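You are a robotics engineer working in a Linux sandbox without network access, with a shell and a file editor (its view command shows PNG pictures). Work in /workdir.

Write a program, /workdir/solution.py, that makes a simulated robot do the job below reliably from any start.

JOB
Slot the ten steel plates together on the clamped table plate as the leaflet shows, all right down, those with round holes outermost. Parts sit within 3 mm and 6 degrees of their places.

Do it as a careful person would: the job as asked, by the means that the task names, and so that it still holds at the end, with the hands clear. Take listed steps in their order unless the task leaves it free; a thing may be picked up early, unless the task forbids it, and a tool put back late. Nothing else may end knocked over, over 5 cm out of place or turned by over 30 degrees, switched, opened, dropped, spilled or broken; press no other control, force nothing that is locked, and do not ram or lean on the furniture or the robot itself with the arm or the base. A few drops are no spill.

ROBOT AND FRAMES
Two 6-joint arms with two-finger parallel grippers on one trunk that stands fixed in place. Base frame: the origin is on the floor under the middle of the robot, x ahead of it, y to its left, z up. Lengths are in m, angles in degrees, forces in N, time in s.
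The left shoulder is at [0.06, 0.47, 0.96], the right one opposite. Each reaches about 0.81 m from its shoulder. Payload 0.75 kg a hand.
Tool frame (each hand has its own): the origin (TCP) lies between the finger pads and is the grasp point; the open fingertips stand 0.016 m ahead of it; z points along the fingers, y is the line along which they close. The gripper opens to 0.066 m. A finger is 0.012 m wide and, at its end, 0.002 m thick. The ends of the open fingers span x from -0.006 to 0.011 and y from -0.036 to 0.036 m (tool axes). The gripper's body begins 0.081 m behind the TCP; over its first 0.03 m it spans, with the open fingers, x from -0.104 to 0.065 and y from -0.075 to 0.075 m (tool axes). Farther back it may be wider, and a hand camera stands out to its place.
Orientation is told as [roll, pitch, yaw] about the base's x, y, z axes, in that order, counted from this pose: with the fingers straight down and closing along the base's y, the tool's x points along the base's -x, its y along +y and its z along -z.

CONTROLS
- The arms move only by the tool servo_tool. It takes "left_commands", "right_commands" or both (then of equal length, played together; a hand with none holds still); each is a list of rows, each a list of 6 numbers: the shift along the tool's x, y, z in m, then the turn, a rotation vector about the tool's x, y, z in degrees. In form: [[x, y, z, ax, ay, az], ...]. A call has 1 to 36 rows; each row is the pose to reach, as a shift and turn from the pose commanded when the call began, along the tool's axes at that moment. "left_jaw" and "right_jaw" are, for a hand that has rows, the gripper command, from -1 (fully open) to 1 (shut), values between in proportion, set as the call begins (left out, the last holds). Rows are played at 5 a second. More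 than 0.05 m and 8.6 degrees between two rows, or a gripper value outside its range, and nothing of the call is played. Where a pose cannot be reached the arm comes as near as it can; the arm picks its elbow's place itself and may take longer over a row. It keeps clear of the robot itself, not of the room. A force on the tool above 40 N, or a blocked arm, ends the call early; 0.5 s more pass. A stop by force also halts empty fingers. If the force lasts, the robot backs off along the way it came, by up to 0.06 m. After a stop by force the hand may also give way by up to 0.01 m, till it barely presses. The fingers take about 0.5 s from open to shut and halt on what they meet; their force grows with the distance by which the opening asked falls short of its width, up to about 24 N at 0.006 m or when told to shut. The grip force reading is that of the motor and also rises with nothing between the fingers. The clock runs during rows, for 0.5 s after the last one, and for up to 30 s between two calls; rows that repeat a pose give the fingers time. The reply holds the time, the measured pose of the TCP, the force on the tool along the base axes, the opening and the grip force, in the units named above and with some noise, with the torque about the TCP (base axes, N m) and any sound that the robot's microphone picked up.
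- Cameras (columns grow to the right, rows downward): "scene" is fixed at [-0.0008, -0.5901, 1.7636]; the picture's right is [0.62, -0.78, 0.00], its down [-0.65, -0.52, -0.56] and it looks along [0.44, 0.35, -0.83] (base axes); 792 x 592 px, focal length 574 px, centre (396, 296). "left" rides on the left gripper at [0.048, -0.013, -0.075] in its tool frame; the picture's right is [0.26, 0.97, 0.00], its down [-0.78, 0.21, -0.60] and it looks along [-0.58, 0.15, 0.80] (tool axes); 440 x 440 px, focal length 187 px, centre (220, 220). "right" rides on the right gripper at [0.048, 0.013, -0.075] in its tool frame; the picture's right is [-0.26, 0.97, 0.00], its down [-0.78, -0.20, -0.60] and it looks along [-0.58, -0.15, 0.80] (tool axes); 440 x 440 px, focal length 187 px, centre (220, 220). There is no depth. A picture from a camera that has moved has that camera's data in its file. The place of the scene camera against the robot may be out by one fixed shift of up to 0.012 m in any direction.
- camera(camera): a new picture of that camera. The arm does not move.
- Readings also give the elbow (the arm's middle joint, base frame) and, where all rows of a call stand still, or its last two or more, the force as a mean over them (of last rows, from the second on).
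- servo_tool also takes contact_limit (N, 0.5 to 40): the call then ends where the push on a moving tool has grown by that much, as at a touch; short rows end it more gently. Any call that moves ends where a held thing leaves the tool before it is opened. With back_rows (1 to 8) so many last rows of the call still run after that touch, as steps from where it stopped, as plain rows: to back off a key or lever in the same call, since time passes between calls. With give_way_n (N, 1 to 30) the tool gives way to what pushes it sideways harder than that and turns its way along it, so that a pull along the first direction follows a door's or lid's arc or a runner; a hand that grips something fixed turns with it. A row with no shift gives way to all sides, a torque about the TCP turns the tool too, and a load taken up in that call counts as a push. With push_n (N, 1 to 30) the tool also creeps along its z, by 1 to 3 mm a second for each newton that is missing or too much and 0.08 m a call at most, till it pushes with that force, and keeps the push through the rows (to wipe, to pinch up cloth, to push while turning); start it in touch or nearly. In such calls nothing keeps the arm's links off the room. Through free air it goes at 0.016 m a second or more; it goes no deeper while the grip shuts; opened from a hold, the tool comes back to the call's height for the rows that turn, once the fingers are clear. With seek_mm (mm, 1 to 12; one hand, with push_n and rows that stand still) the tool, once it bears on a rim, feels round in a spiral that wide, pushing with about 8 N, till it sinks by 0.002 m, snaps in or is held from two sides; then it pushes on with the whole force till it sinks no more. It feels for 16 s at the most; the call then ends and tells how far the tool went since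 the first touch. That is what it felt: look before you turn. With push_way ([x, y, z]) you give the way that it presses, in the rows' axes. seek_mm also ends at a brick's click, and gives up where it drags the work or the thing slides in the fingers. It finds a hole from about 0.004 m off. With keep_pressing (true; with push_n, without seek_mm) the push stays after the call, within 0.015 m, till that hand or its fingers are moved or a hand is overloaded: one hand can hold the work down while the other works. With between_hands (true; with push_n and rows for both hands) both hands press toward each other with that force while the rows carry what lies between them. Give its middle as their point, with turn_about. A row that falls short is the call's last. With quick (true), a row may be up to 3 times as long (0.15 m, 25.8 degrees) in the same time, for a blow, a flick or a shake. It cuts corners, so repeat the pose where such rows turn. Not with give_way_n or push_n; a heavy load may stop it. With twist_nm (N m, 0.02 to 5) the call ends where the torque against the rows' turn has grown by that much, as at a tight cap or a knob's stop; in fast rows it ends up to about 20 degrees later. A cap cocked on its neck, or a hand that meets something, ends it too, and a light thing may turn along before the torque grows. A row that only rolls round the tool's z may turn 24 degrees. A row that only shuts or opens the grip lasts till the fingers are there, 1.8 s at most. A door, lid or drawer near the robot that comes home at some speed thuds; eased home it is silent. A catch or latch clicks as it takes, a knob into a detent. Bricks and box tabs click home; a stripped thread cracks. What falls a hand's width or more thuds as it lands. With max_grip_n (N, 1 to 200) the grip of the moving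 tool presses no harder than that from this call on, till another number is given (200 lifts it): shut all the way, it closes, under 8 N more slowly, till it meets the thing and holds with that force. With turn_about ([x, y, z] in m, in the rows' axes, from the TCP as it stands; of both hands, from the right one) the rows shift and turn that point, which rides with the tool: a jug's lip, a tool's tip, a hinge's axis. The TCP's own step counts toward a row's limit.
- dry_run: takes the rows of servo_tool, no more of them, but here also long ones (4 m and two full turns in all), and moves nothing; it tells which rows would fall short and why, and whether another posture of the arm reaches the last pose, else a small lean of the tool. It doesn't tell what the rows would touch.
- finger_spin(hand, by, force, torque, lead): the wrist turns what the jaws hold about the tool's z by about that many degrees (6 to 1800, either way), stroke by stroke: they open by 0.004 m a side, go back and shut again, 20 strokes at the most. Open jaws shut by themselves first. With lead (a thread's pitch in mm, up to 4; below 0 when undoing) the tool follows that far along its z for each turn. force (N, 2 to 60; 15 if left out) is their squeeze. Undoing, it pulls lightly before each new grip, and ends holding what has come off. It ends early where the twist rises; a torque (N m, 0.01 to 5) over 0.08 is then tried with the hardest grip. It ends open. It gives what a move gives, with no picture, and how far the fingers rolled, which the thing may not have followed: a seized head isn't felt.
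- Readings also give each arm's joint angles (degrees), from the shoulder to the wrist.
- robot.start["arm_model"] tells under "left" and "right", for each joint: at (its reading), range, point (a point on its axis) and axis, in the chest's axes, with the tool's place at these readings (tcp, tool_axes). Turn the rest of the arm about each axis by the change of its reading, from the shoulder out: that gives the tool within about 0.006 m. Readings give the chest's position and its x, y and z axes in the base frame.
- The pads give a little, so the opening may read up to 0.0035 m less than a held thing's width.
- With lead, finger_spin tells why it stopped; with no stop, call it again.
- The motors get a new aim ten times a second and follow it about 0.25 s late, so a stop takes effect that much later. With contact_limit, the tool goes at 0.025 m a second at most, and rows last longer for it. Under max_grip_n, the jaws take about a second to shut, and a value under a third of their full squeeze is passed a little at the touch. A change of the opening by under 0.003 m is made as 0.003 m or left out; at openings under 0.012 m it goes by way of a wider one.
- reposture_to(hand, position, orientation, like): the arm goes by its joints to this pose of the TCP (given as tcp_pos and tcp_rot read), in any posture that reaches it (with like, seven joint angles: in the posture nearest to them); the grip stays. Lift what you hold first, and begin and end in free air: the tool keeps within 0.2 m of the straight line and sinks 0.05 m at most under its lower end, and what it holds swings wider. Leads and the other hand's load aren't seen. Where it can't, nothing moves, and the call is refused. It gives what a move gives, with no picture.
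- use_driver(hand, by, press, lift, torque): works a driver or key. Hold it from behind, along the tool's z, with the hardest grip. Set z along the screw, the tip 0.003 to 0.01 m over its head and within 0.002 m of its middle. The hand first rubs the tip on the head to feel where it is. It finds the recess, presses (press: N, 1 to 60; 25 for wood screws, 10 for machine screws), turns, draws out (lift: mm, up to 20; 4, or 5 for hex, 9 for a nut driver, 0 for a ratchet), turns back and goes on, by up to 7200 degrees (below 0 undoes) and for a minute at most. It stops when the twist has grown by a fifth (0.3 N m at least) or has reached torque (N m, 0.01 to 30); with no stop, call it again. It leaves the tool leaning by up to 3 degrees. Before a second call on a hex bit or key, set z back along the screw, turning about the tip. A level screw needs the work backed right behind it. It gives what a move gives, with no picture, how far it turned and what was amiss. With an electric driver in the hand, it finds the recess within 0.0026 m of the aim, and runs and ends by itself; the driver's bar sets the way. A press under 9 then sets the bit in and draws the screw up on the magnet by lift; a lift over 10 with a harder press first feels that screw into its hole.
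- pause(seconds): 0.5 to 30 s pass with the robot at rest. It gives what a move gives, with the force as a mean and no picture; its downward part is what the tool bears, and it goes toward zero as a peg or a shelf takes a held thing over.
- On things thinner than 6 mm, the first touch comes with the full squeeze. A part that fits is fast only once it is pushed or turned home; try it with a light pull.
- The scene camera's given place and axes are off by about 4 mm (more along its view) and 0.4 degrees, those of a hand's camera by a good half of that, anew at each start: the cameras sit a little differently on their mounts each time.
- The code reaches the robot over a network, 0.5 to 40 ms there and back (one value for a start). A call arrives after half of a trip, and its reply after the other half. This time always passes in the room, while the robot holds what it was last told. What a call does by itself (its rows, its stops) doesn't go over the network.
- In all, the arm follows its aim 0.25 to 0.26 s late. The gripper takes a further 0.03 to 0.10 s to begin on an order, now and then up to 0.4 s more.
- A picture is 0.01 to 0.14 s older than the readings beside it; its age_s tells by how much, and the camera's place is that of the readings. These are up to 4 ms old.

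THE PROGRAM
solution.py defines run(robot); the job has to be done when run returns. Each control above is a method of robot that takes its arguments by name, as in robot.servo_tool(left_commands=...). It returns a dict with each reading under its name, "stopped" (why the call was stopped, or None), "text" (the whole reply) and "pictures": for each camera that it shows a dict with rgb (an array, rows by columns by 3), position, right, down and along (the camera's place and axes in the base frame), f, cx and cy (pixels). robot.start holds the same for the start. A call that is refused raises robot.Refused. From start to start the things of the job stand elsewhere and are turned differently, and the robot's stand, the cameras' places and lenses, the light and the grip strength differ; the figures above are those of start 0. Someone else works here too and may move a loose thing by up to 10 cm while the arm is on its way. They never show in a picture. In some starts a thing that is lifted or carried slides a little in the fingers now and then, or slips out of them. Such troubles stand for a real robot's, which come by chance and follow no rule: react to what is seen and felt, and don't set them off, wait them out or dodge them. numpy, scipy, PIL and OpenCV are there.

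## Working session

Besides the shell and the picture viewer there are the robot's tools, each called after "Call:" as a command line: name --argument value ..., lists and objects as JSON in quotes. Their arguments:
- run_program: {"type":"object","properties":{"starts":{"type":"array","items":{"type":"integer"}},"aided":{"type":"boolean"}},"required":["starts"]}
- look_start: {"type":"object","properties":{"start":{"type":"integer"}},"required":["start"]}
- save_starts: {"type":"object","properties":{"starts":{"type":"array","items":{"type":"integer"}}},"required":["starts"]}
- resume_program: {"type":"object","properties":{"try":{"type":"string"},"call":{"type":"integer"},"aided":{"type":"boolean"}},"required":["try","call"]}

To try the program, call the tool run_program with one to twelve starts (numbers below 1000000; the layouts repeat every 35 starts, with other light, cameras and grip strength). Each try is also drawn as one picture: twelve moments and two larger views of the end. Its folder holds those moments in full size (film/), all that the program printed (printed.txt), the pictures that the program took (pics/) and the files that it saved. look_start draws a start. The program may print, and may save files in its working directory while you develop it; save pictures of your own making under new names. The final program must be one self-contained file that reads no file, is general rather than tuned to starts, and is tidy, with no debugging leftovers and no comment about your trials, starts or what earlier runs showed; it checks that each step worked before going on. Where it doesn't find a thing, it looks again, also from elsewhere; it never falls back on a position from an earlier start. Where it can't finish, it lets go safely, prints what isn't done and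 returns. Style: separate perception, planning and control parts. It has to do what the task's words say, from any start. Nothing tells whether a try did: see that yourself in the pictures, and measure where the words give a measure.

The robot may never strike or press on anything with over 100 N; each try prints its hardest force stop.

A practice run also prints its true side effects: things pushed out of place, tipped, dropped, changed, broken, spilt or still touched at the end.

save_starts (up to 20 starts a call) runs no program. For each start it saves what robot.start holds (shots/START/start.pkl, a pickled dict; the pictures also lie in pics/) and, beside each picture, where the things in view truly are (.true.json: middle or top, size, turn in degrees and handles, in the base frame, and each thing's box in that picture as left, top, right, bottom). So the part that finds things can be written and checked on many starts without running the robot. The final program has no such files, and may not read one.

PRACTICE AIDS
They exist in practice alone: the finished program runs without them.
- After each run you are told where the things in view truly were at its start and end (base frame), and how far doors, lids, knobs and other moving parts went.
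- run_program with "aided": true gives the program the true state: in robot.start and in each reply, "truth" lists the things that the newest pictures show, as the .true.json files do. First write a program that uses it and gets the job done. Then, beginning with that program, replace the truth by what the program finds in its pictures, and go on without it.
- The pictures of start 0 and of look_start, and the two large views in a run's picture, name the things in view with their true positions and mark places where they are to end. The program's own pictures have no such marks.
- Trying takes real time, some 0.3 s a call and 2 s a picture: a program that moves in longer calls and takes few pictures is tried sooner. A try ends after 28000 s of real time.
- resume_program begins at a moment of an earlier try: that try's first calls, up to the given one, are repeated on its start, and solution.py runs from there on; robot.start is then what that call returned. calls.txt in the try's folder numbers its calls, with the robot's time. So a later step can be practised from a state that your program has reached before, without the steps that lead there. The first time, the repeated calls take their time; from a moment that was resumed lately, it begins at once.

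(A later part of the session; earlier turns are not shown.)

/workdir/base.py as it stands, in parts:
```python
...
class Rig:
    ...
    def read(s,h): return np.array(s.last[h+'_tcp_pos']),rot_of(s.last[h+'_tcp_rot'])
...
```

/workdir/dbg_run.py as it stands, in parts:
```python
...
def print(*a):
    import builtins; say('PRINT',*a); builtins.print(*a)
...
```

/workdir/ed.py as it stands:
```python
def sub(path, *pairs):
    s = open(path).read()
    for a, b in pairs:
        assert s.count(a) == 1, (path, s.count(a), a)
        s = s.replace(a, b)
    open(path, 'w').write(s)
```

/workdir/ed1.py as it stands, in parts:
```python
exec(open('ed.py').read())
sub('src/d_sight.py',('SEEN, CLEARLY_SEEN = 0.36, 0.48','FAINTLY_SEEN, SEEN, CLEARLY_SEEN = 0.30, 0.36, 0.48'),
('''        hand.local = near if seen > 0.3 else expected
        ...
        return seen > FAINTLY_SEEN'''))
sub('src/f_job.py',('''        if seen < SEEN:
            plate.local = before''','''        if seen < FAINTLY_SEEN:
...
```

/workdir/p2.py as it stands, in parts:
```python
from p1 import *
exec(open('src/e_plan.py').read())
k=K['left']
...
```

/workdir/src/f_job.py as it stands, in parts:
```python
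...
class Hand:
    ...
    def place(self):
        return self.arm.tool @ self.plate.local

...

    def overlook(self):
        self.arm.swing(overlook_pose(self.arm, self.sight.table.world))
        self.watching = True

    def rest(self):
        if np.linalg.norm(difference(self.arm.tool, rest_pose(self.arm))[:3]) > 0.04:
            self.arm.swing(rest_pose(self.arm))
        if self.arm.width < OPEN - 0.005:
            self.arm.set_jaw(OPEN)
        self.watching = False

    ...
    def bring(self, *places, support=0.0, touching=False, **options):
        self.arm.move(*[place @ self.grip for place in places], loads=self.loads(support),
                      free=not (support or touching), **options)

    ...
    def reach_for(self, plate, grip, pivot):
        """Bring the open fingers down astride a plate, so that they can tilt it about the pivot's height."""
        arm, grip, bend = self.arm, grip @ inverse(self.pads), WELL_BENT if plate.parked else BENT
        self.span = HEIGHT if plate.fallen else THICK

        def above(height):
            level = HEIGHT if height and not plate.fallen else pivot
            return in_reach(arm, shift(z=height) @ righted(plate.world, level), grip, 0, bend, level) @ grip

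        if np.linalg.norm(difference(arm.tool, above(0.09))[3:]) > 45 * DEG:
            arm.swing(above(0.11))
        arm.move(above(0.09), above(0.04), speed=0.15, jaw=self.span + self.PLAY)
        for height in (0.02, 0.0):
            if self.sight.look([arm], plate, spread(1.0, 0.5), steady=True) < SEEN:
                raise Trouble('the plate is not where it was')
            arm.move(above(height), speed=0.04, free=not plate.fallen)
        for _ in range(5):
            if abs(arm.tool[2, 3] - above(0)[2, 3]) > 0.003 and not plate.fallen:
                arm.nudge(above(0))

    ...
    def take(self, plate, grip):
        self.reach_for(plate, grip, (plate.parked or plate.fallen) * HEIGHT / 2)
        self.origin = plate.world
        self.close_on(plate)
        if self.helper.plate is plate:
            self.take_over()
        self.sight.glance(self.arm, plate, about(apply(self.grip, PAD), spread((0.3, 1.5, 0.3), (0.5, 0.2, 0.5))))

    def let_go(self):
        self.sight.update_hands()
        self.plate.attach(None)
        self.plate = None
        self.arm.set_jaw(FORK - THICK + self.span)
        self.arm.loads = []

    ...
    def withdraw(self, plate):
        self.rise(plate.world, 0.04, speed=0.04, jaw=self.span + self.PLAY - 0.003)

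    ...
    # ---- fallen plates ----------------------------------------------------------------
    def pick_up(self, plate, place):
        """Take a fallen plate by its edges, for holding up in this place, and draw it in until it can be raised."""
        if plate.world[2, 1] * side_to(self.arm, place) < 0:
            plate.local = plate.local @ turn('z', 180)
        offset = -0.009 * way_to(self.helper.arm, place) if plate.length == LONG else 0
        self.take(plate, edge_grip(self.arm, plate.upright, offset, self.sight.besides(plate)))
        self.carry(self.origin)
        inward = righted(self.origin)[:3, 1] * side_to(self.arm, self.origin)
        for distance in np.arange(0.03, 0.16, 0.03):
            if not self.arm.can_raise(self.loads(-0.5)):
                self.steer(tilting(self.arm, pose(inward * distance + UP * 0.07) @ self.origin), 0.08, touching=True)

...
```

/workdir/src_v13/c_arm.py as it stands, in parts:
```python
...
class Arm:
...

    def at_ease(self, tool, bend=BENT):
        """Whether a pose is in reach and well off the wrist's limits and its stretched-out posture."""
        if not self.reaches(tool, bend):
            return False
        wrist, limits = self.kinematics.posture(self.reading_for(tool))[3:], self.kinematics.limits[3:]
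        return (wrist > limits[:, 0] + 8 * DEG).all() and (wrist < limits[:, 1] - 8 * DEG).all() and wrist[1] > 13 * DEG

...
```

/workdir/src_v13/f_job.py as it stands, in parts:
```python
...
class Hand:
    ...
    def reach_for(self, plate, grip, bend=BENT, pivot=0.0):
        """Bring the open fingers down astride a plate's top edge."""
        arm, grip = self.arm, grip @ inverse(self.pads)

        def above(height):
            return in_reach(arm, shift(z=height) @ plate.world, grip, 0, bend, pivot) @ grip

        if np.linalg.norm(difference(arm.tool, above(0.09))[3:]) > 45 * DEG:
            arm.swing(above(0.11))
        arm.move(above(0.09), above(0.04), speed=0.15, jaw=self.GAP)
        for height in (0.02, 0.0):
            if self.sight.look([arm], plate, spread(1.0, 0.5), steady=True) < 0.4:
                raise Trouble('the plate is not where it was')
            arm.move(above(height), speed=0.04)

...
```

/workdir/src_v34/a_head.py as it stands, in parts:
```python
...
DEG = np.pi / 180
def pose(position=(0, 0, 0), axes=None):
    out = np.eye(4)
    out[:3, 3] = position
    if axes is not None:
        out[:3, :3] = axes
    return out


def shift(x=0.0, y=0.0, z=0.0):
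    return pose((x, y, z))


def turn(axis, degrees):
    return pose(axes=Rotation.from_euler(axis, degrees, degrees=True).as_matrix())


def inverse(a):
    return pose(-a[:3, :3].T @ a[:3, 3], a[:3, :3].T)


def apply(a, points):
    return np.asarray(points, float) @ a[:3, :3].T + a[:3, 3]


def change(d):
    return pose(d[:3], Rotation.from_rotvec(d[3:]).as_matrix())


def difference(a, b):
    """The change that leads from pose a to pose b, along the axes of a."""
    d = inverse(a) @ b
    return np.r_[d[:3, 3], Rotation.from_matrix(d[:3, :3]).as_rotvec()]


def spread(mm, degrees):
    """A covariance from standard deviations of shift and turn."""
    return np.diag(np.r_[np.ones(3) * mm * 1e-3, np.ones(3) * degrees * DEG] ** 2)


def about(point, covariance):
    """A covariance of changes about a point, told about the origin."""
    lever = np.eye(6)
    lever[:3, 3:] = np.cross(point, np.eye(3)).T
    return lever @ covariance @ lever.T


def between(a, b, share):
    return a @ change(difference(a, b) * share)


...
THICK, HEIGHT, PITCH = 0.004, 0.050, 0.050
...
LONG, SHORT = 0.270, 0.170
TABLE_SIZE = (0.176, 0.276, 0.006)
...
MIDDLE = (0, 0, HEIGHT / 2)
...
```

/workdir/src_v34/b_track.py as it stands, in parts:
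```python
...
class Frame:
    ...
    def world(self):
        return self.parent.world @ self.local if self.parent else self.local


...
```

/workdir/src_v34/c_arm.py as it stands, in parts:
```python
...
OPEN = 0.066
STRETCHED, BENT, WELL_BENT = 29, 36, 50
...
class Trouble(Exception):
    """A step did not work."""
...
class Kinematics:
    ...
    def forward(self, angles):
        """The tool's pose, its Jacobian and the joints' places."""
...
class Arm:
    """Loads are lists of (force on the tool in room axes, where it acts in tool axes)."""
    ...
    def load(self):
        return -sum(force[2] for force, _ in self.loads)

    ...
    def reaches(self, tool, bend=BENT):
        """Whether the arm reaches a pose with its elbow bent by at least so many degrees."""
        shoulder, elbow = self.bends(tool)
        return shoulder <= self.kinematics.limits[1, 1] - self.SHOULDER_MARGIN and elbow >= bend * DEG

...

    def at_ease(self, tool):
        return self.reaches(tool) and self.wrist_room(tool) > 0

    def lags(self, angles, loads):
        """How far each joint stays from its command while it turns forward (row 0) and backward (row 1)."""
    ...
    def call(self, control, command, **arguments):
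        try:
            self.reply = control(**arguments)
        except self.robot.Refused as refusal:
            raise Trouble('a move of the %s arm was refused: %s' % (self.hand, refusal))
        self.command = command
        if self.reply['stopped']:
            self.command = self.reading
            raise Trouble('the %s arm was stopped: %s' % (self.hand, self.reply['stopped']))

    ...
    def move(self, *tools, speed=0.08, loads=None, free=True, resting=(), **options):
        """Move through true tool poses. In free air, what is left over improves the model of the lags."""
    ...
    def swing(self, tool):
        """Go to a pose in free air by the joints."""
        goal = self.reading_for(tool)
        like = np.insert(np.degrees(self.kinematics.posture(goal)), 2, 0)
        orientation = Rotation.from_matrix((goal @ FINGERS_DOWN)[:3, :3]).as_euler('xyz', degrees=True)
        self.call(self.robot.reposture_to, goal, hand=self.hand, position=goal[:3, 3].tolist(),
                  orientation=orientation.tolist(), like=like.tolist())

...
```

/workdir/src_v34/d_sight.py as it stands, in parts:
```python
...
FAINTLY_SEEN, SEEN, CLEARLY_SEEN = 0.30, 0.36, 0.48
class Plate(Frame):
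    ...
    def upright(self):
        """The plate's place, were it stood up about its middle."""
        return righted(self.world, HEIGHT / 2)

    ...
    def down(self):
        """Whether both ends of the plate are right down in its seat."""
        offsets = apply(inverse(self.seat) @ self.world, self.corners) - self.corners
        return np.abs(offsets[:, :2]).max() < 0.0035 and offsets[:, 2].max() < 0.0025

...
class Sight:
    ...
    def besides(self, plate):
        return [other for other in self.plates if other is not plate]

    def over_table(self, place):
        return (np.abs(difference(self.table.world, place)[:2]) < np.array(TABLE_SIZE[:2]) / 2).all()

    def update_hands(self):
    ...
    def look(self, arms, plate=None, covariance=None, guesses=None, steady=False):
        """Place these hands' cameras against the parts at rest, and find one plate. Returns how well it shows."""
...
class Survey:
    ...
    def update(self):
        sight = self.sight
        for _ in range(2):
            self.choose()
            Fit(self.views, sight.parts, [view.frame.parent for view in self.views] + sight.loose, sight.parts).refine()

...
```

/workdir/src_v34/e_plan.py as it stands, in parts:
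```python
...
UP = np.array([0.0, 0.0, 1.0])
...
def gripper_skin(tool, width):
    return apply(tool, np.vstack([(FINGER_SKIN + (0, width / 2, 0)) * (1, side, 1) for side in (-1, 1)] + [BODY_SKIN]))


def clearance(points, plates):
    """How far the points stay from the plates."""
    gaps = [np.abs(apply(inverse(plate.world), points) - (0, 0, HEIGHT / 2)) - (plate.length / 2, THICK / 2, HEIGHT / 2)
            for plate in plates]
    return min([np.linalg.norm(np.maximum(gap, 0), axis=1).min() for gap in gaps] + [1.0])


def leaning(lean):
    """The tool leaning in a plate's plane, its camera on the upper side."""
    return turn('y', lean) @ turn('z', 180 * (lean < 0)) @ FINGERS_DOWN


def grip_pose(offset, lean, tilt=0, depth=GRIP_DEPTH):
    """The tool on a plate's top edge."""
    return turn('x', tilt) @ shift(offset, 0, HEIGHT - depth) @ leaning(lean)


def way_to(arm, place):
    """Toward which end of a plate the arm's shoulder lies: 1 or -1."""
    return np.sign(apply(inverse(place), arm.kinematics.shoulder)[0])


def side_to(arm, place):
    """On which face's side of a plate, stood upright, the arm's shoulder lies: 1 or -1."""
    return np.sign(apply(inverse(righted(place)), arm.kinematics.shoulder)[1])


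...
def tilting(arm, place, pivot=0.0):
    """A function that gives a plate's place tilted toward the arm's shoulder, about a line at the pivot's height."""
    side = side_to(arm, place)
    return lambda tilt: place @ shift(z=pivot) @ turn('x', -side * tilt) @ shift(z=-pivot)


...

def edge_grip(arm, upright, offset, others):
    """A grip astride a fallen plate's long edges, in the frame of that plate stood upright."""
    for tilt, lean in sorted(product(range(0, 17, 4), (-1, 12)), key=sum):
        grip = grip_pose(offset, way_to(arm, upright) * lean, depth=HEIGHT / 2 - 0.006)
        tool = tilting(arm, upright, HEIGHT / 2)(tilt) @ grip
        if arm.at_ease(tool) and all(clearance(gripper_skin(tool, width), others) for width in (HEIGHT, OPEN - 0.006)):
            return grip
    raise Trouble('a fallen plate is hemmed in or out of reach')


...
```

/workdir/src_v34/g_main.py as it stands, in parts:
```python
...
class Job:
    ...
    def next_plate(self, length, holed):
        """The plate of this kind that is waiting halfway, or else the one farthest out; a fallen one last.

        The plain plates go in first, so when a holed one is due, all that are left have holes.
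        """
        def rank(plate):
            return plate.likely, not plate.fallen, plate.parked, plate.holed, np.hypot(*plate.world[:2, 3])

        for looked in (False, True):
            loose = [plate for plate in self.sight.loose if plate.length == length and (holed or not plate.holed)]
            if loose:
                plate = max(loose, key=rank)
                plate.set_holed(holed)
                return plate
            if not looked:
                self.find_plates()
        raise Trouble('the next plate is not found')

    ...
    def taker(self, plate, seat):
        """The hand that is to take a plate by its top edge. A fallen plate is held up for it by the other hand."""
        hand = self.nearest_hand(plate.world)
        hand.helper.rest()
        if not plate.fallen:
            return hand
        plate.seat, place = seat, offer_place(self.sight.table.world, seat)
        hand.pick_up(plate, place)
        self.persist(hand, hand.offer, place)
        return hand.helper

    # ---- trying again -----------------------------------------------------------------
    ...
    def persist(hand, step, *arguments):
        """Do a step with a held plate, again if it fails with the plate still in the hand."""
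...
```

```bash
cd /workdir && for s in 101 110; do echo == $s; ls runs/038_start$s | grep -v jpg | head; ls runs/038_start$s/*.jpg | wc -l; tail -22 runs/038_start$s/log.txt | cut -c1-200; done; dmesg 2>/dev/null | tail -5; free -m
```

```text
== 101
log.txt
pics
printed.txt
solution.py
143
#89 c338 GLANCE [-0.3 -0.   0.2  0.1 -0.2  0.1] sup 0.80
   go r [ 1.6  0.1  0.8 -0.1 -0.1 -0. ] q [  34.   25.   97.  -41.   34. -112.] F [0.0, -1.4, -7.8] w 0.0035
#90 c340 GLANCE [-0.1 -0.   0.1  0.1 -0.1  0.1] sup 0.76
   go r [ 0.5  0.6  1.2 -0.3 -0.3  0.1] q [  51.   51.   50.  -30.   52. -107.] F [-11.2, -13.4, -2.1] w 0.0035
#91 c344  r surprise [-0.2 -0.3  0.1 -0.1  0.   0. ] sup 0.76 l surprise [-0.9  0.1 -0.3  0.1  0.2 -0.1] sup 0.72
      plate moved [ 0.4  0.6 -0.   0.5 -0.1  0.4] sup [0.82 0.76] off [  0.9 -24.7  86.4  11.7  -0.4   0.2] ERR [-0.3 -0.8 -0.1] yaw 0.2 tilt 11.7/12
> park c344
> pass_level c344
   go r [ 0.8 -0.4  1.3  0.2 -0.4  0.1] q [  51.   54.   49.  -31.   50. -106.] F [-10.2, -12.5, -1.4] w 0.0035
#92 c347  r surprise [ 0.1 -0.2  0.3  0.  -0.   0. ] sup 0.77 l surprise [ 0.9 -0.1 -0.1 -0.2 -0.1  0. ] sup 0.73
      plate moved [-0.   0.6 -0.1  0.4 -0.1  0.3] sup [0.81 0.69] off [ 1.2  4.6 40.3 11.6 -0.5  0.1] ERR [ 0.  -0.4 -0.2] yaw 0.1 tilt 11.6/12
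> align c347
   go r [-0.5  1.9  1.1  0.5 -0.   0.1] q [  51.   54.   49.  -31.   49. -105.] F [1.1, 0.8, 0.3] w 0.0035
   go r [-0.   0.2 -0.6  0.  -0.2  0.1] q [  51.   55.   50.  -32.   48. -104.] F [1.4, 2.2, 0.7] w 0.0035
#93 c351  r surprise [-0.2 -0.   0.3 -0.1  0.  -0. ] sup 0.76 l surprise [ 0.2  0.  -0.  -0.   0.  -0. ] sup 0.72
      plate moved [ 0.   0.5 -0.   0.3  0.   0.3] sup [0.77 0.73] off [-0.   5.2 20.2 11.4 -0.1  0.1] ERR [-0.1 -0.7 -0.3] yaw 0.1 tilt 11.4/11
   go r [-0.5 -1.  -0.1 -0.1 -0.  -0. ] q [  51.   56.   51.  -33.   46. -102.] F [-7.2, -11.1, 3.6] w 0.0035
> let_go c352
> withdraw c353
   go r [-0.9  0.  -1.8 -0.1  0.3  0.1] q [  51.   53.   49.  -31.   51. -106.] F [0.3, -1.4, -5.3] w 0.0165
#94 c356  r surprise [-0.2 -0.3  0.1  0.1 -0.2  0.1] sup 0.78 l surprise [ 0.   0.1  0.  -0.   0.   0. ] sup 0.70
      plate moved [-0.2 -0.4 -0.4  0.1 -0.1  0.1] sup [0.88 0.71] off [-0.2 -1.4 -0.4  0.1 -0.1  0.1] ERR [-0.3 -0.5 -0.4] yaw 0.1 tilt 0.1/0
== 110
log.txt
pics
printed.txt
solution.py
54
#42 c142  r surprise [-0.7  1.2 -0.2 -0.1 -0.1 -0.2] sup 0.62
#43 c144  r surprise [ 0.  -0.2 -0.   0.  -0.   0. ] sup 0.64
SURVEY True table [  4.4  -5.7 -15.7   0.    0.   -0.1]
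    0.27 False  [550.6  11.2 756.7] yaw 90.1 holes 0.04 [0.51 0.57 0.39 0.   0.5  0.56 0.25 0.  ]
    0.27 True  [553.5 310.2 748.6] yaw 90.0 holes 0.65 [0.64 0.69 0.63 0.66 0.   0.   0.   0.  ]
    0.27 True  [605.7 310.1 748.5] yaw 90.0 holes 0.65 [0.64 0.59 0.65 0.64 0.24 0.   0.   0.  ]
    0.17 True  [ 579.3 -277.3  748.6] yaw 179.9 holes 0.57 [0.   0.   0.   0.   0.59 0.61 0.62 0.64]
    0.17 False  [ 579.1 -323.   749.1] yaw 179.8 holes 0.14 [0.   0.   0.   0.   0.45 0.54 0.56 0.53]
    0.17 False  [ 579.5 -231.4  748.3] yaw -0.1 holes 0.12 [0.   0.   0.   0.   0.55 0.68 0.44 0.57]
    0.17 False  [ 579.6 -185.2  748.5] yaw 179.9 holes 0.16 [0.46 0.   0.   0.   0.52 0.58 0.41 0.65]
    0.17 True  [ 579.  -368.9  749.1] yaw 179.8 holes 0.57 [0.   0.   0.   0.   0.56 0.61 0.66 0.57]
    0.17 False  [ 579.1 -415.1  749.6] yaw 179.7 holes 0.13 [0.   0.   0.   0.   0.37 0.5  0.6  0.43]
SURVEY True table [  4.4  -5.7 -15.7   0.    0.   -0.1]
    0.27 False  [550.6  11.2 756.7] yaw 90.1 holes 0.04 [0.51 0.57 0.39 0.   0.5  0.56 0.25 0.  ]
    0.27 True  [553.5 310.2 748.6] yaw 90.0 holes 0.65 [0.64 0.69 0.63 0.66 0.   0.   0.   0.  ]
    0.27 True  [605.7 310.1 748.5] yaw 90.0 holes 0.65 [0.64 0.59 0.65 0.64 0.24 0.   0.   0.  ]
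    0.17 True  [ 579.3 -277.3  748.6] yaw 179.9 holes 0.57 [0.   0.   0.   0.   0.59 0.61 0.62 0.64]
    0.17 False  [ 579.1 -323.   749.1] yaw 179.8 holes 0.14 [0.   0.   0.   0.   0.45 0.54 0.56 0.53]
    0.17 False  [ 579.5 -231.4  748.3] yaw -0.1 holes 0.12 [0.   0.   0.   0.   0.55 0.68 0.44 0.57]
    0.17 False  [ 579.6 -185.2  748.5] yaw 179.9 holes 0.16 [0.46 0.   0.   0.   0.52 0.58 0.41 0.65]
    0.17 True  [ 579.  -368.9  749.1] yaw 179.8 holes 0.57 [0.   0.   0.   0.   0.56 0.61 0.66 0.57]
    0.17 False  [ 579.1 -415.1  749.6] yaw 179.7 holes 0.13 [0.   0.   0.   0.   0.37 0.5  0.6  0.43]
               total        used        free      shared  buff/cache   available
Mem:            3984         371        2765          13        1094        3612
Swap:              0           0           0
```

```bash
cd /workdir && sed -n 1,25p src/c_arm.py && cat > t30.py <<'E'
import pickle,runpy,numpy as np,glob
G={}; exec(''.join(open(f).read() for f in sorted(glob.glob('src/[a-g]_*.py'))),G); globals().update(G)
class R: pass
r=R(); r.start=pickle.load(open('shots/0/start.pkl','rb'))
arm=Arm(r,'left'); print(arm.kinematics.shoulder,arm.kinematics.wrist,arm.kinematics.links,np.degrees(arm.kinematics.limits))
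for z in (0.756,0.766):
  for lean in (-1,12,20,28,36,45):
    out=[]
    for x in (0.48,0.50,0.53,0.555,0.58,0.605,0.63,0.66):
        best=None
        for y in np.arange(0.25,-0.1,-0.005):
            up=pose((x,y,z))@turn('z',90)@shift(z=-HEIGHT/2)
            tool=up@grip_pose(0,lean,depth=HEIGHT/2-0.006-0.008)
            if arm.at_ease(tool): best=y
        out.append(np.nan if best is None else best)
    print(z,lean,np.round(out,3))
E
python3 t30.py
```

```text
# ======================================================================================
# Control: one arm, with its sag, its friction and the error of its readings
# ======================================================================================
FINGERS_DOWN = pose(axes=np.diag([-1.0, 1.0, -1.0]))
JOINTS = [0, 1, 3, 4, 5, 6]
OPEN = 0.066
STRETCHED, BENT, WELL_BENT = 29, 36, 50
SHOULDER, ELBOW = 1, 2


class Trouble(Exception):
    """A step did not work."""


def tool_pose(reply, hand):
    axes = Rotation.from_euler('xyz', reply[hand + '_tcp_rot'], degrees=True).as_matrix()
    return pose(reply[hand + '_tcp_pos'], axes) @ FINGERS_DOWN


class Kinematics:
    def __init__(self, model, chest):
        self.rest = np.radians(model['at'])[JOINTS]
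        self.limits = np.radians(model['range'])[JOINTS]
        self.points = apply(chest, np.array(model['point'])[JOINTS])
[0.0599 0.4698 0.9601] [-8.29298561e-05  7.78809711e-05 -1.99715415e-01] [0.30583646 0.2999741 ] [[-175.  175.]
 [-104.   70.]
 [   2.  178.]
 [-175.  175.]
 [-105.  126.]
 [-175.  175.]]
0.756 -1 [0.06  0.08  0.115 0.15  0.195 0.245   nan   nan]
0.756 12 [0.015 0.035 0.07  0.105 0.15  0.2     nan   nan]
0.756 20 [-0.015  0.01   0.045  0.08   0.12   0.175  0.245    nan]
0.756 28 [-0.035 -0.015  0.02   0.055  0.1    0.15   0.225    nan]
0.756 36 [-0.055 -0.035  0.005  0.04   0.085  0.14   0.215    nan]
0.756 45 [-0.07  -0.045 -0.01   0.03   0.075  0.135  0.225    nan]
0.766 -1 [0.06  0.08  0.115 0.155 0.195 0.245   nan   nan]
0.766 12 [0.015 0.035 0.07  0.105 0.15  0.2     nan   nan]
0.766 20 [-0.015  0.01   0.045  0.08   0.12   0.175  0.245    nan]
0.766 28 [-0.04  -0.015  0.02   0.055  0.095  0.15   0.22     nan]
0.766 36 [-0.06  -0.035 -0.     0.035  0.075  0.13   0.205    nan]
0.766 45 [-0.075 -0.05  -0.015  0.025  0.065  0.125  0.21     nan]
```

View /workdir/runs/038_start104/film/05_215s.png

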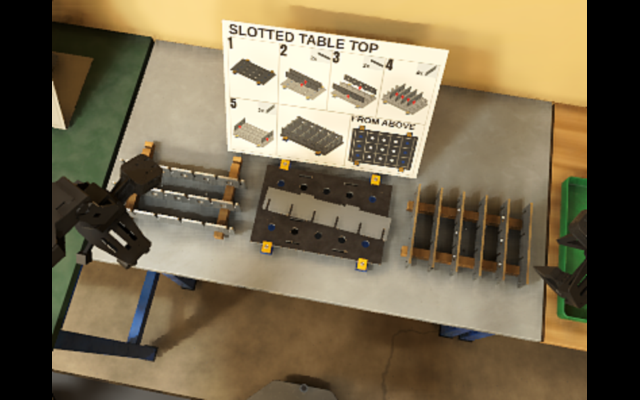

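```bash
cd /workdir && ls runs/038_start104/*.jpg | sed -n 14,30p; ls runs/038_start110/*.jpg | sed -n 25,45p; grep -n "ERR\|STOPPED" runs/038_start110/log.txt | tail -4 | cut -c1-200; cat mont.py | head -20
```

```text
runs/038_start104/f013_left.jpg
runs/038_start104/f013_right.jpg
runs/038_start104/f014_left.jpg
runs/038_start104/f014_right.jpg
runs/038_start104/f015_left.jpg
runs/038_start104/f016_left.jpg
runs/038_start104/f017_left.jpg
runs/038_start104/f018_left.jpg
runs/038_start104/f019_right.jpg
runs/038_start104/f020_right.jpg
runs/038_start104/f021_right.jpg
runs/038_start104/f022_right.jpg
runs/038_start104/f023_left.jpg
runs/038_start104/f023_right.jpg
runs/038_start104/f024_left.jpg
runs/038_start104/f024_right.jpg
runs/038_start104/f025_left.jpg
runs/038_start110/f019_left.jpg
runs/038_start110/f020_left.jpg
runs/038_start110/f021_left.jpg
runs/038_start110/f022_left.jpg
runs/038_start110/f023_left.jpg
runs/038_start110/f023_right.jpg
runs/038_start110/f024_left.jpg
runs/038_start110/f024_right.jpg
runs/038_start110/f025_left.jpg
runs/038_start110/f026_left.jpg
runs/038_start110/f027_left.jpg
runs/038_start110/f028_left.jpg
runs/038_start110/f029_right.jpg
runs/038_start110/f030_right.jpg
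runs/038_start110/f031_right.jpg
runs/038_start110/f032_right.jpg
runs/038_start110/f033_left.jpg
runs/038_start110/f033_right.jpg
runs/038_start110/f034_left.jpg
runs/038_start110/f034_right.jpg
runs/038_start110/f035_left.jpg
79:      plate moved [-0.3  0.1 -0.2 -0.   0.1  0. ] sup [0.73] off [304.9  53.6  -6.    0.1   0.1   0. ] tabs [[55.6, -12.0], [55.7, -12.1]] ERR [-0.6 -0.1 -0. ] yaw 0.0 tilt 0.1/0
82:      plate moved [-0.  -0.1  0.1  0.   0.  -0. ] sup [0.71] off [304.9  53.5  -6.    0.1   0.1   0. ] tabs [[55.5, -11.9], [55.6, -12.1]] ERR [-0.5 -0.   0. ] yaw 0.0 tilt 0.1/0
93:      plate moved [-0.2 -0.1 -0.6 -0.3  0.1 -0.1] sup [0.7  0.63] off [ -0.5  -1.4  83.1 -14.2  -0.1  -0. ] tabs [[-0.9, 76.7], [-0.9, 76.9]] ERR [-0.   0.5 -0.6] yaw 0.0 tilt 14.2/14
95:   STOPPED call 84 time_s: 196.2
import sys
from PIL import Image, ImageDraw
def mont(files,out,cols=2,scale=2,rot=False):
    ims=[]
    for f in files:
        im=Image.open(f).convert('RGB') if isinstance(f,str) else Image.fromarray(f)
        if rot and im.size[0]==im.size[1]: im=im.rotate(180)
        im=im.resize((int(im.size[0]*scale),int(im.size[1]*scale)),Image.BICUBIC)
        if isinstance(f,str): ImageDraw.Draw(im).text((3,3),f.split('/')[-1],fill=(255,0,255))
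        ims.append(im)
    w=max(i.size[0] for i in ims); h=max(i.size[1] for i in ims); rows=(len(ims)+cols-1)//cols
    M=Image.new('RGB',(w*cols,h*rows))
    for k,i in enumerate(ims): M.paste(i,((k%cols)*w,(k//cols)*h))
    M.save(out)
if __name__=='__main__':
    mont(sys.argv[4:],sys.argv[1],int(sys.argv[2]),float(sys.argv[3]),True)
```

```bash
cd /workdir && python3 mont.py v/a.png 2 1.6 runs/038_start104/f015_left.jpg runs/038_start104/f013_right.jpg runs/038_start110/f025_left.jpg runs/038_start110/f033_right.jpg
```

```text
(no output)
```

View /workdir/v/a.png

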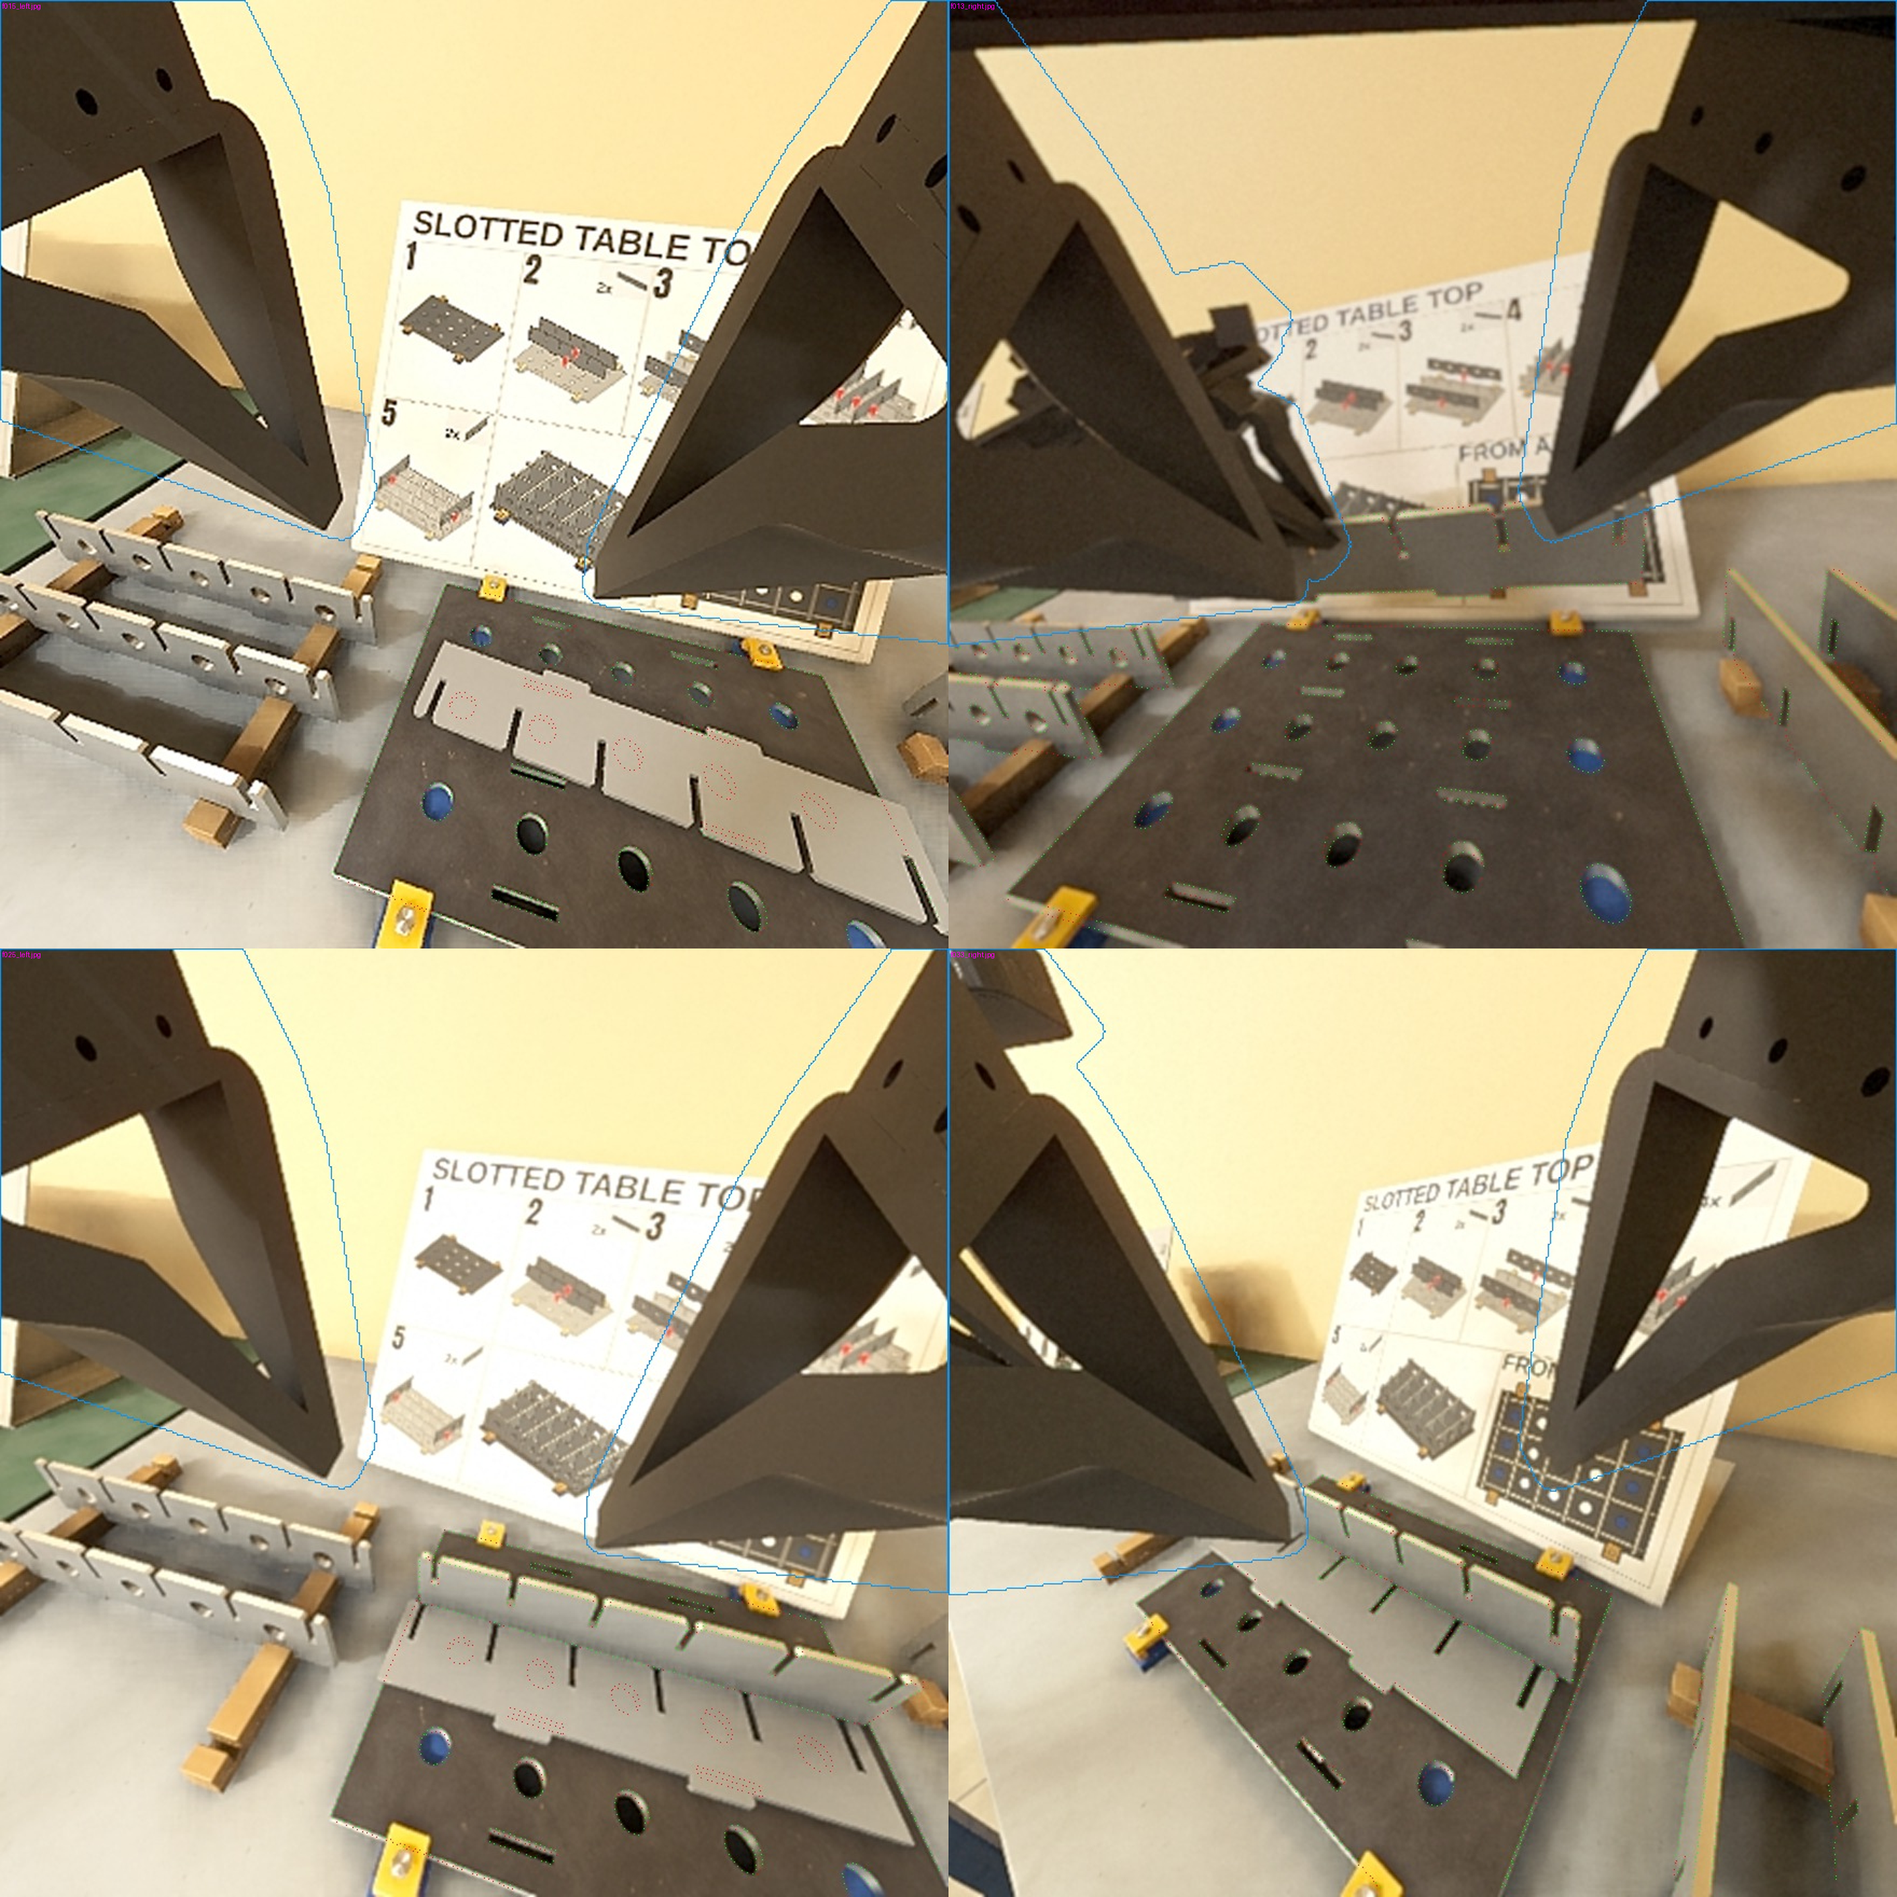

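```bash
cd /workdir && python3 - <<'E'
exec(open('ed.py').read())
sub('src/c_arm.py',
("""            self.command = self.reading
            raise Trouble('the %s arm was stopped""","""            self.command = self.kinematics.forward(self.angles - self.lags(self.angles, self.loads).mean(0))[0]
            raise Trouble('the %s arm was stopped"""),
("""    def at_ease(self, tool):
        return self.reaches(tool) and""","""    def at_ease(self, tool, bend=BENT):
        return self.reaches(tool, bend) and"""))
sub('src/d_sight.py',
("""    def over_table(self, place):
        return (np.abs(difference(self.table.world, place)[:2]) < np.array(TABLE_SIZE[:2]) / 2).all()
""","""    def over_table(self, place, margin=0.0):
        return (np.abs(difference(self.table.world, place)[:2]) < np.array(TABLE_SIZE[:2]) / 2 + margin).all()

    def in_the_way(self, plate):
        return plate.fallen and self.over_table(plate.upright, HEIGHT / 2)
"""))
sub('src/e_plan.py',
('''def edge_grip(arm, upright, offset, others):
    """A grip astride a fallen plate's long edges, in the frame of that plate stood upright."""
    for tilt, lean in sorted(product(range(0, 17, 4), (-1, 12)), key=sum):
        grip = grip_pose(offset, way_to(arm, upright) * lean, depth=HEIGHT / 2 - 0.006)
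        tool = tilting(arm, upright, HEIGHT / 2)(tilt) @ grip
        if arm.at_ease(tool) and all(clearance(gripper_skin(tool, width), others) for width in (HEIGHT, OPEN - 0.006)):
            return grip
    raise Trouble('a fallen plate is hemmed in or out of reach')
''','''def edge_grip(arm, upright, offset, leans, gap, others):
    """A grip, if any, astride the long edges of a fallen plate with this gap under it. The frame is its upright one."""
    tilts = [tilt for tilt in range(0, 17, 4) if HEIGHT * tilt * DEG <= max(gap, 0)]
    for tilt, lean in sorted(product(tilts, leans), key=sum):
        grip = grip_pose(offset, way_to(arm, upright) * lean, depth=min(0.014 + gap, 0.019))
        tool = tilting(arm, upright, HEIGHT / 2)(tilt) @ grip
        if arm.at_ease(tool, STRETCHED) and all(clearance(gripper_skin(tool, span), others) for span in (HEIGHT, 0.06)):
            return grip
    return None


def swung_out(arm, plate, share):
    """A shift and turn in the room by which a fallen plate's near end is pushed in and swung toward the shoulder."""
    way, side = way_to(arm, plate.upright), side_to(arm, plate.upright)
    heel = plate.upright @ shift(-way * plate.length / 2)
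    return heel @ shift(-way * 0.025 * share) @ turn('z', way * side * 10 * max(share, 0)) @ inverse(heel)


def pushing_pose(arm, plate):
    """The open tool with one pad against a fallen plate's near end and the other finger above the plate."""
    way, side = way_to(arm, plate.upright), side_to(arm, plate.upright)
    tip = plate.upright @ shift(way * plate.length / 2, side * 0.008, HEIGHT / 2) @ turn('y', way * 10)
    return tip @ shift(-way * OPEN / 2) @ turn('z', 90) @ leaning(side * 20) @ shift(z=-0.018)


# Where a fallen plate is dragged to: ahead of the table plate and to the arm's side of it, its near end's heading
HAULS = {LONG: [(-0.068, 0.020, 110), (-0.077, 0.066, 120)], SHORT: [(-0.050, 0.085, 160)]}


def haul_places(arm, table, plate):
    """The places through which a plate is dragged until its middle is in reach; a long one ends on the near clamp."""
    middle = apply(inverse(table) @ plate.world, MIDDLE)
    along = (inverse(table) @ plate.world)[:2, 0] * way_to(arm, plate.world)
    lying = turn('z', -np.arctan2(along[1], along[0]) / DEG) @ shift(*-middle[:2]) @ inverse(table) @ plate.world
    return [table @ shift(ahead, arm.side * aside) @ turn('z', arm.side * heading) @ lying
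            for ahead, aside, heading in HAULS[plate.length]]


def heeled(place, end, degrees):
    """A lying plate's place with one end (its x) raised while the other stays down."""
    heel = pose(apply(place, (-end, 0, HEIGHT / 2)))
    return heel @ change(np.r_[0, 0, 0, np.cross(np.sign(end) * place[:3, 0], UP) * degrees * DEG]) @ inverse(heel) @ place
'''))
sub('src/f_job.py',
("""        arm, grip, bend = self.arm, grip @ inverse(self.pads), WELL_BENT if plate.parked else BENT
""","""        arm, grip = self.arm, grip @ inverse(self.pads)
        bend = WELL_BENT if plate.parked else STRETCHED if plate.fallen else BENT
"""),
('''    def pick_up(self, plate, place):
        """Take a fallen plate by its edges, for holding up in this place, and draw it in until it can be raised."""
        if plate.world[2, 1] * side_to(self.arm, place) < 0:
            plate.local = plate.local @ turn('z', 180)
        offset = -0.009 * way_to(self.helper.arm, place) if plate.length == LONG else 0
        self.take(plate, edge_grip(self.arm, plate.upright, offset, self.sight.besides(plate)))
''','''    def edge_grips(self, plate, place):
        """The grips, or None, at a fallen plate's middle (for holding it up in this place) and at its near end."""
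        sight = self.sight
        if plate.world[2, 1] * side_to(self.arm, place) < 0:
            plate.local = plate.local @ turn('z', 180)
        middle = -0.009 * way_to(self.helper.arm, place) if plate.length == LONG else 0
        end = way_to(self.arm, plate.world) * (plate.length / 2 - 0.02)
        gap = apply(inverse(sight.table.world) @ plate.world, MIDDLE)[2] - THICK / 2 if sight.in_the_way(plate) else 1
        return [edge_grip(self.arm, plate.upright, offset, leans, gap, sight.besides(plate))
                for offset, leans in ((middle, (-1, 12)), (end, (12, 19, 26)))]

    def swing_out(self, plate):
        """Push a fallen plate's near end aslant, away from the plate that it lies against."""
        arm, pushing = self.arm, pushing_pose(self.arm, plate)
        tools = [swung_out(arm, plate, share) @ pushing for share in (-0.2, 0.05, 1)]
        arm.swing(shift(z=0.08) @ tools[-1])
        for height in (0.06, 0.015, 0, 0):
            arm.move(shift(z=height) @ tools[0], speed=0.04)
            self.sight.look([arm])
        arm.move(*tools[1:], speed=0.02, free=False)
        plate.local = swung_out(arm, plate, 0.85) @ plate.local
        arm.move(shift(z=0.07) @ between(tools[2], tools[1], 0.2), free=False)

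    def haul(self, plate, grip):
        """Take a fallen plate by its near end, raise that end and drag the plate toward the arm."""
        places, end = haul_places(self.arm, self.sight.table.world, plate), np.sign(grip[0, 3]) * plate.length / 2
        self.take(plate, grip)
        starts = [heeled(between(self.origin, places[0], share), end, 8) for share in (0, 0.2, 0.4, 0.6)]
        start = [place for place in starts if self.arm.reaches(place @ self.grip, STRETCHED)][:1]
        try:
            raised = [heeled(place, end, 8) for place in places]
            self.bring(*start, *raised, speed=0.04, support=plate.shape.weight / 2)
            self.bring(heeled(places[-1], end, 3 * (plate.length == LONG)), speed=0.03, support=plate.shape.weight)
        finally:
            self.let_go()
            self.withdraw(plate)

    def pick_up(self, plate, grip):
        """Take a fallen plate by its edges and draw it in until it can be raised."""
        self.take(plate, grip)
'''))
sub('src/g_main.py',
("""        hand.pick_up(plate, place)
        self.persist(hand, hand.offer, place)
        return hand.helper
""","""        hand.pick_up(plate, self.fetch_nearer(hand, plate, place))
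        self.persist(hand, hand.offer, place)
        return hand.helper

    def fetch_nearer(self, hand, plate, place):
        \"\"\"The grip at a fallen plate's middle. On the table plate, the plate is shifted until there is one.\"\"\"
        for _ in range(6):
            middle, end = hand.edge_grips(plate, place)
            if middle is not None:
                return middle
            if not self.sight.in_the_way(plate):
                break
            before = plate.world
            if end is None:
                hand.swing_out(plate)
            else:
                hand.haul(plate, end)
            guesses = [between(plate.world, before, share) for share in (0, 0.33, 0.67, 1)]
            if self.overlook(plate, about(MIDDLE, spread((6, 3, 6), (6, 2, 1.5))), guesses) < SEEN:
                raise Trouble('a fallen plate is not where it was shifted to')
            self.rest()
        raise Trouble('a fallen plate is hemmed in or out of reach')
"""),
("""    def overlook(self):
        for hand in self.hands:
            hand.overlook()
        self.sight.look([hand.arm for hand in self.hands])
""","""    def overlook(self, *sought):
        for hand in self.hands:
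            hand.overlook()
        return self.sight.look([hand.arm for hand in self.hands], *sought)
"""),
('''or else the one farthest out; a fallen one last.
''','''or lies in the way, or else the one standing farthest out.
'''),
("""            return plate.likely, not plate.fallen, plate.parked, plate.holed, np.hypot(*plate.world[:2, 3])
""","""            waiting = plate.parked or self.sight.in_the_way(plate)
            return plate.likely, waiting, not plate.fallen, plate.holed, np.hypot(*plate.world[:2, 3])
"""))
E
./mk.sh; awk 'length>120{print FILENAME": "FNR}' src/*.py; grep -n "waiting halfway" src/g_main.py; cat plan.py
```

```text
imports
src/e_plan.py: 145
59:        """The plate of this kind that is waiting halfway, or lies in the way, or else the one standing farthest out.
import pickle,sys
P=eval(sys.argv[1]); out={}
for n,c in P.items():
    s=pickle.load(open('shots/%d/start.pkl'%n,'rb')); out[tuple(s['left_tcp_pos'])+tuple(s['right_tcp_pos'])]=c
open('inj_plan.py','w').write('PLAN=%r\n'%out); print(out)
```

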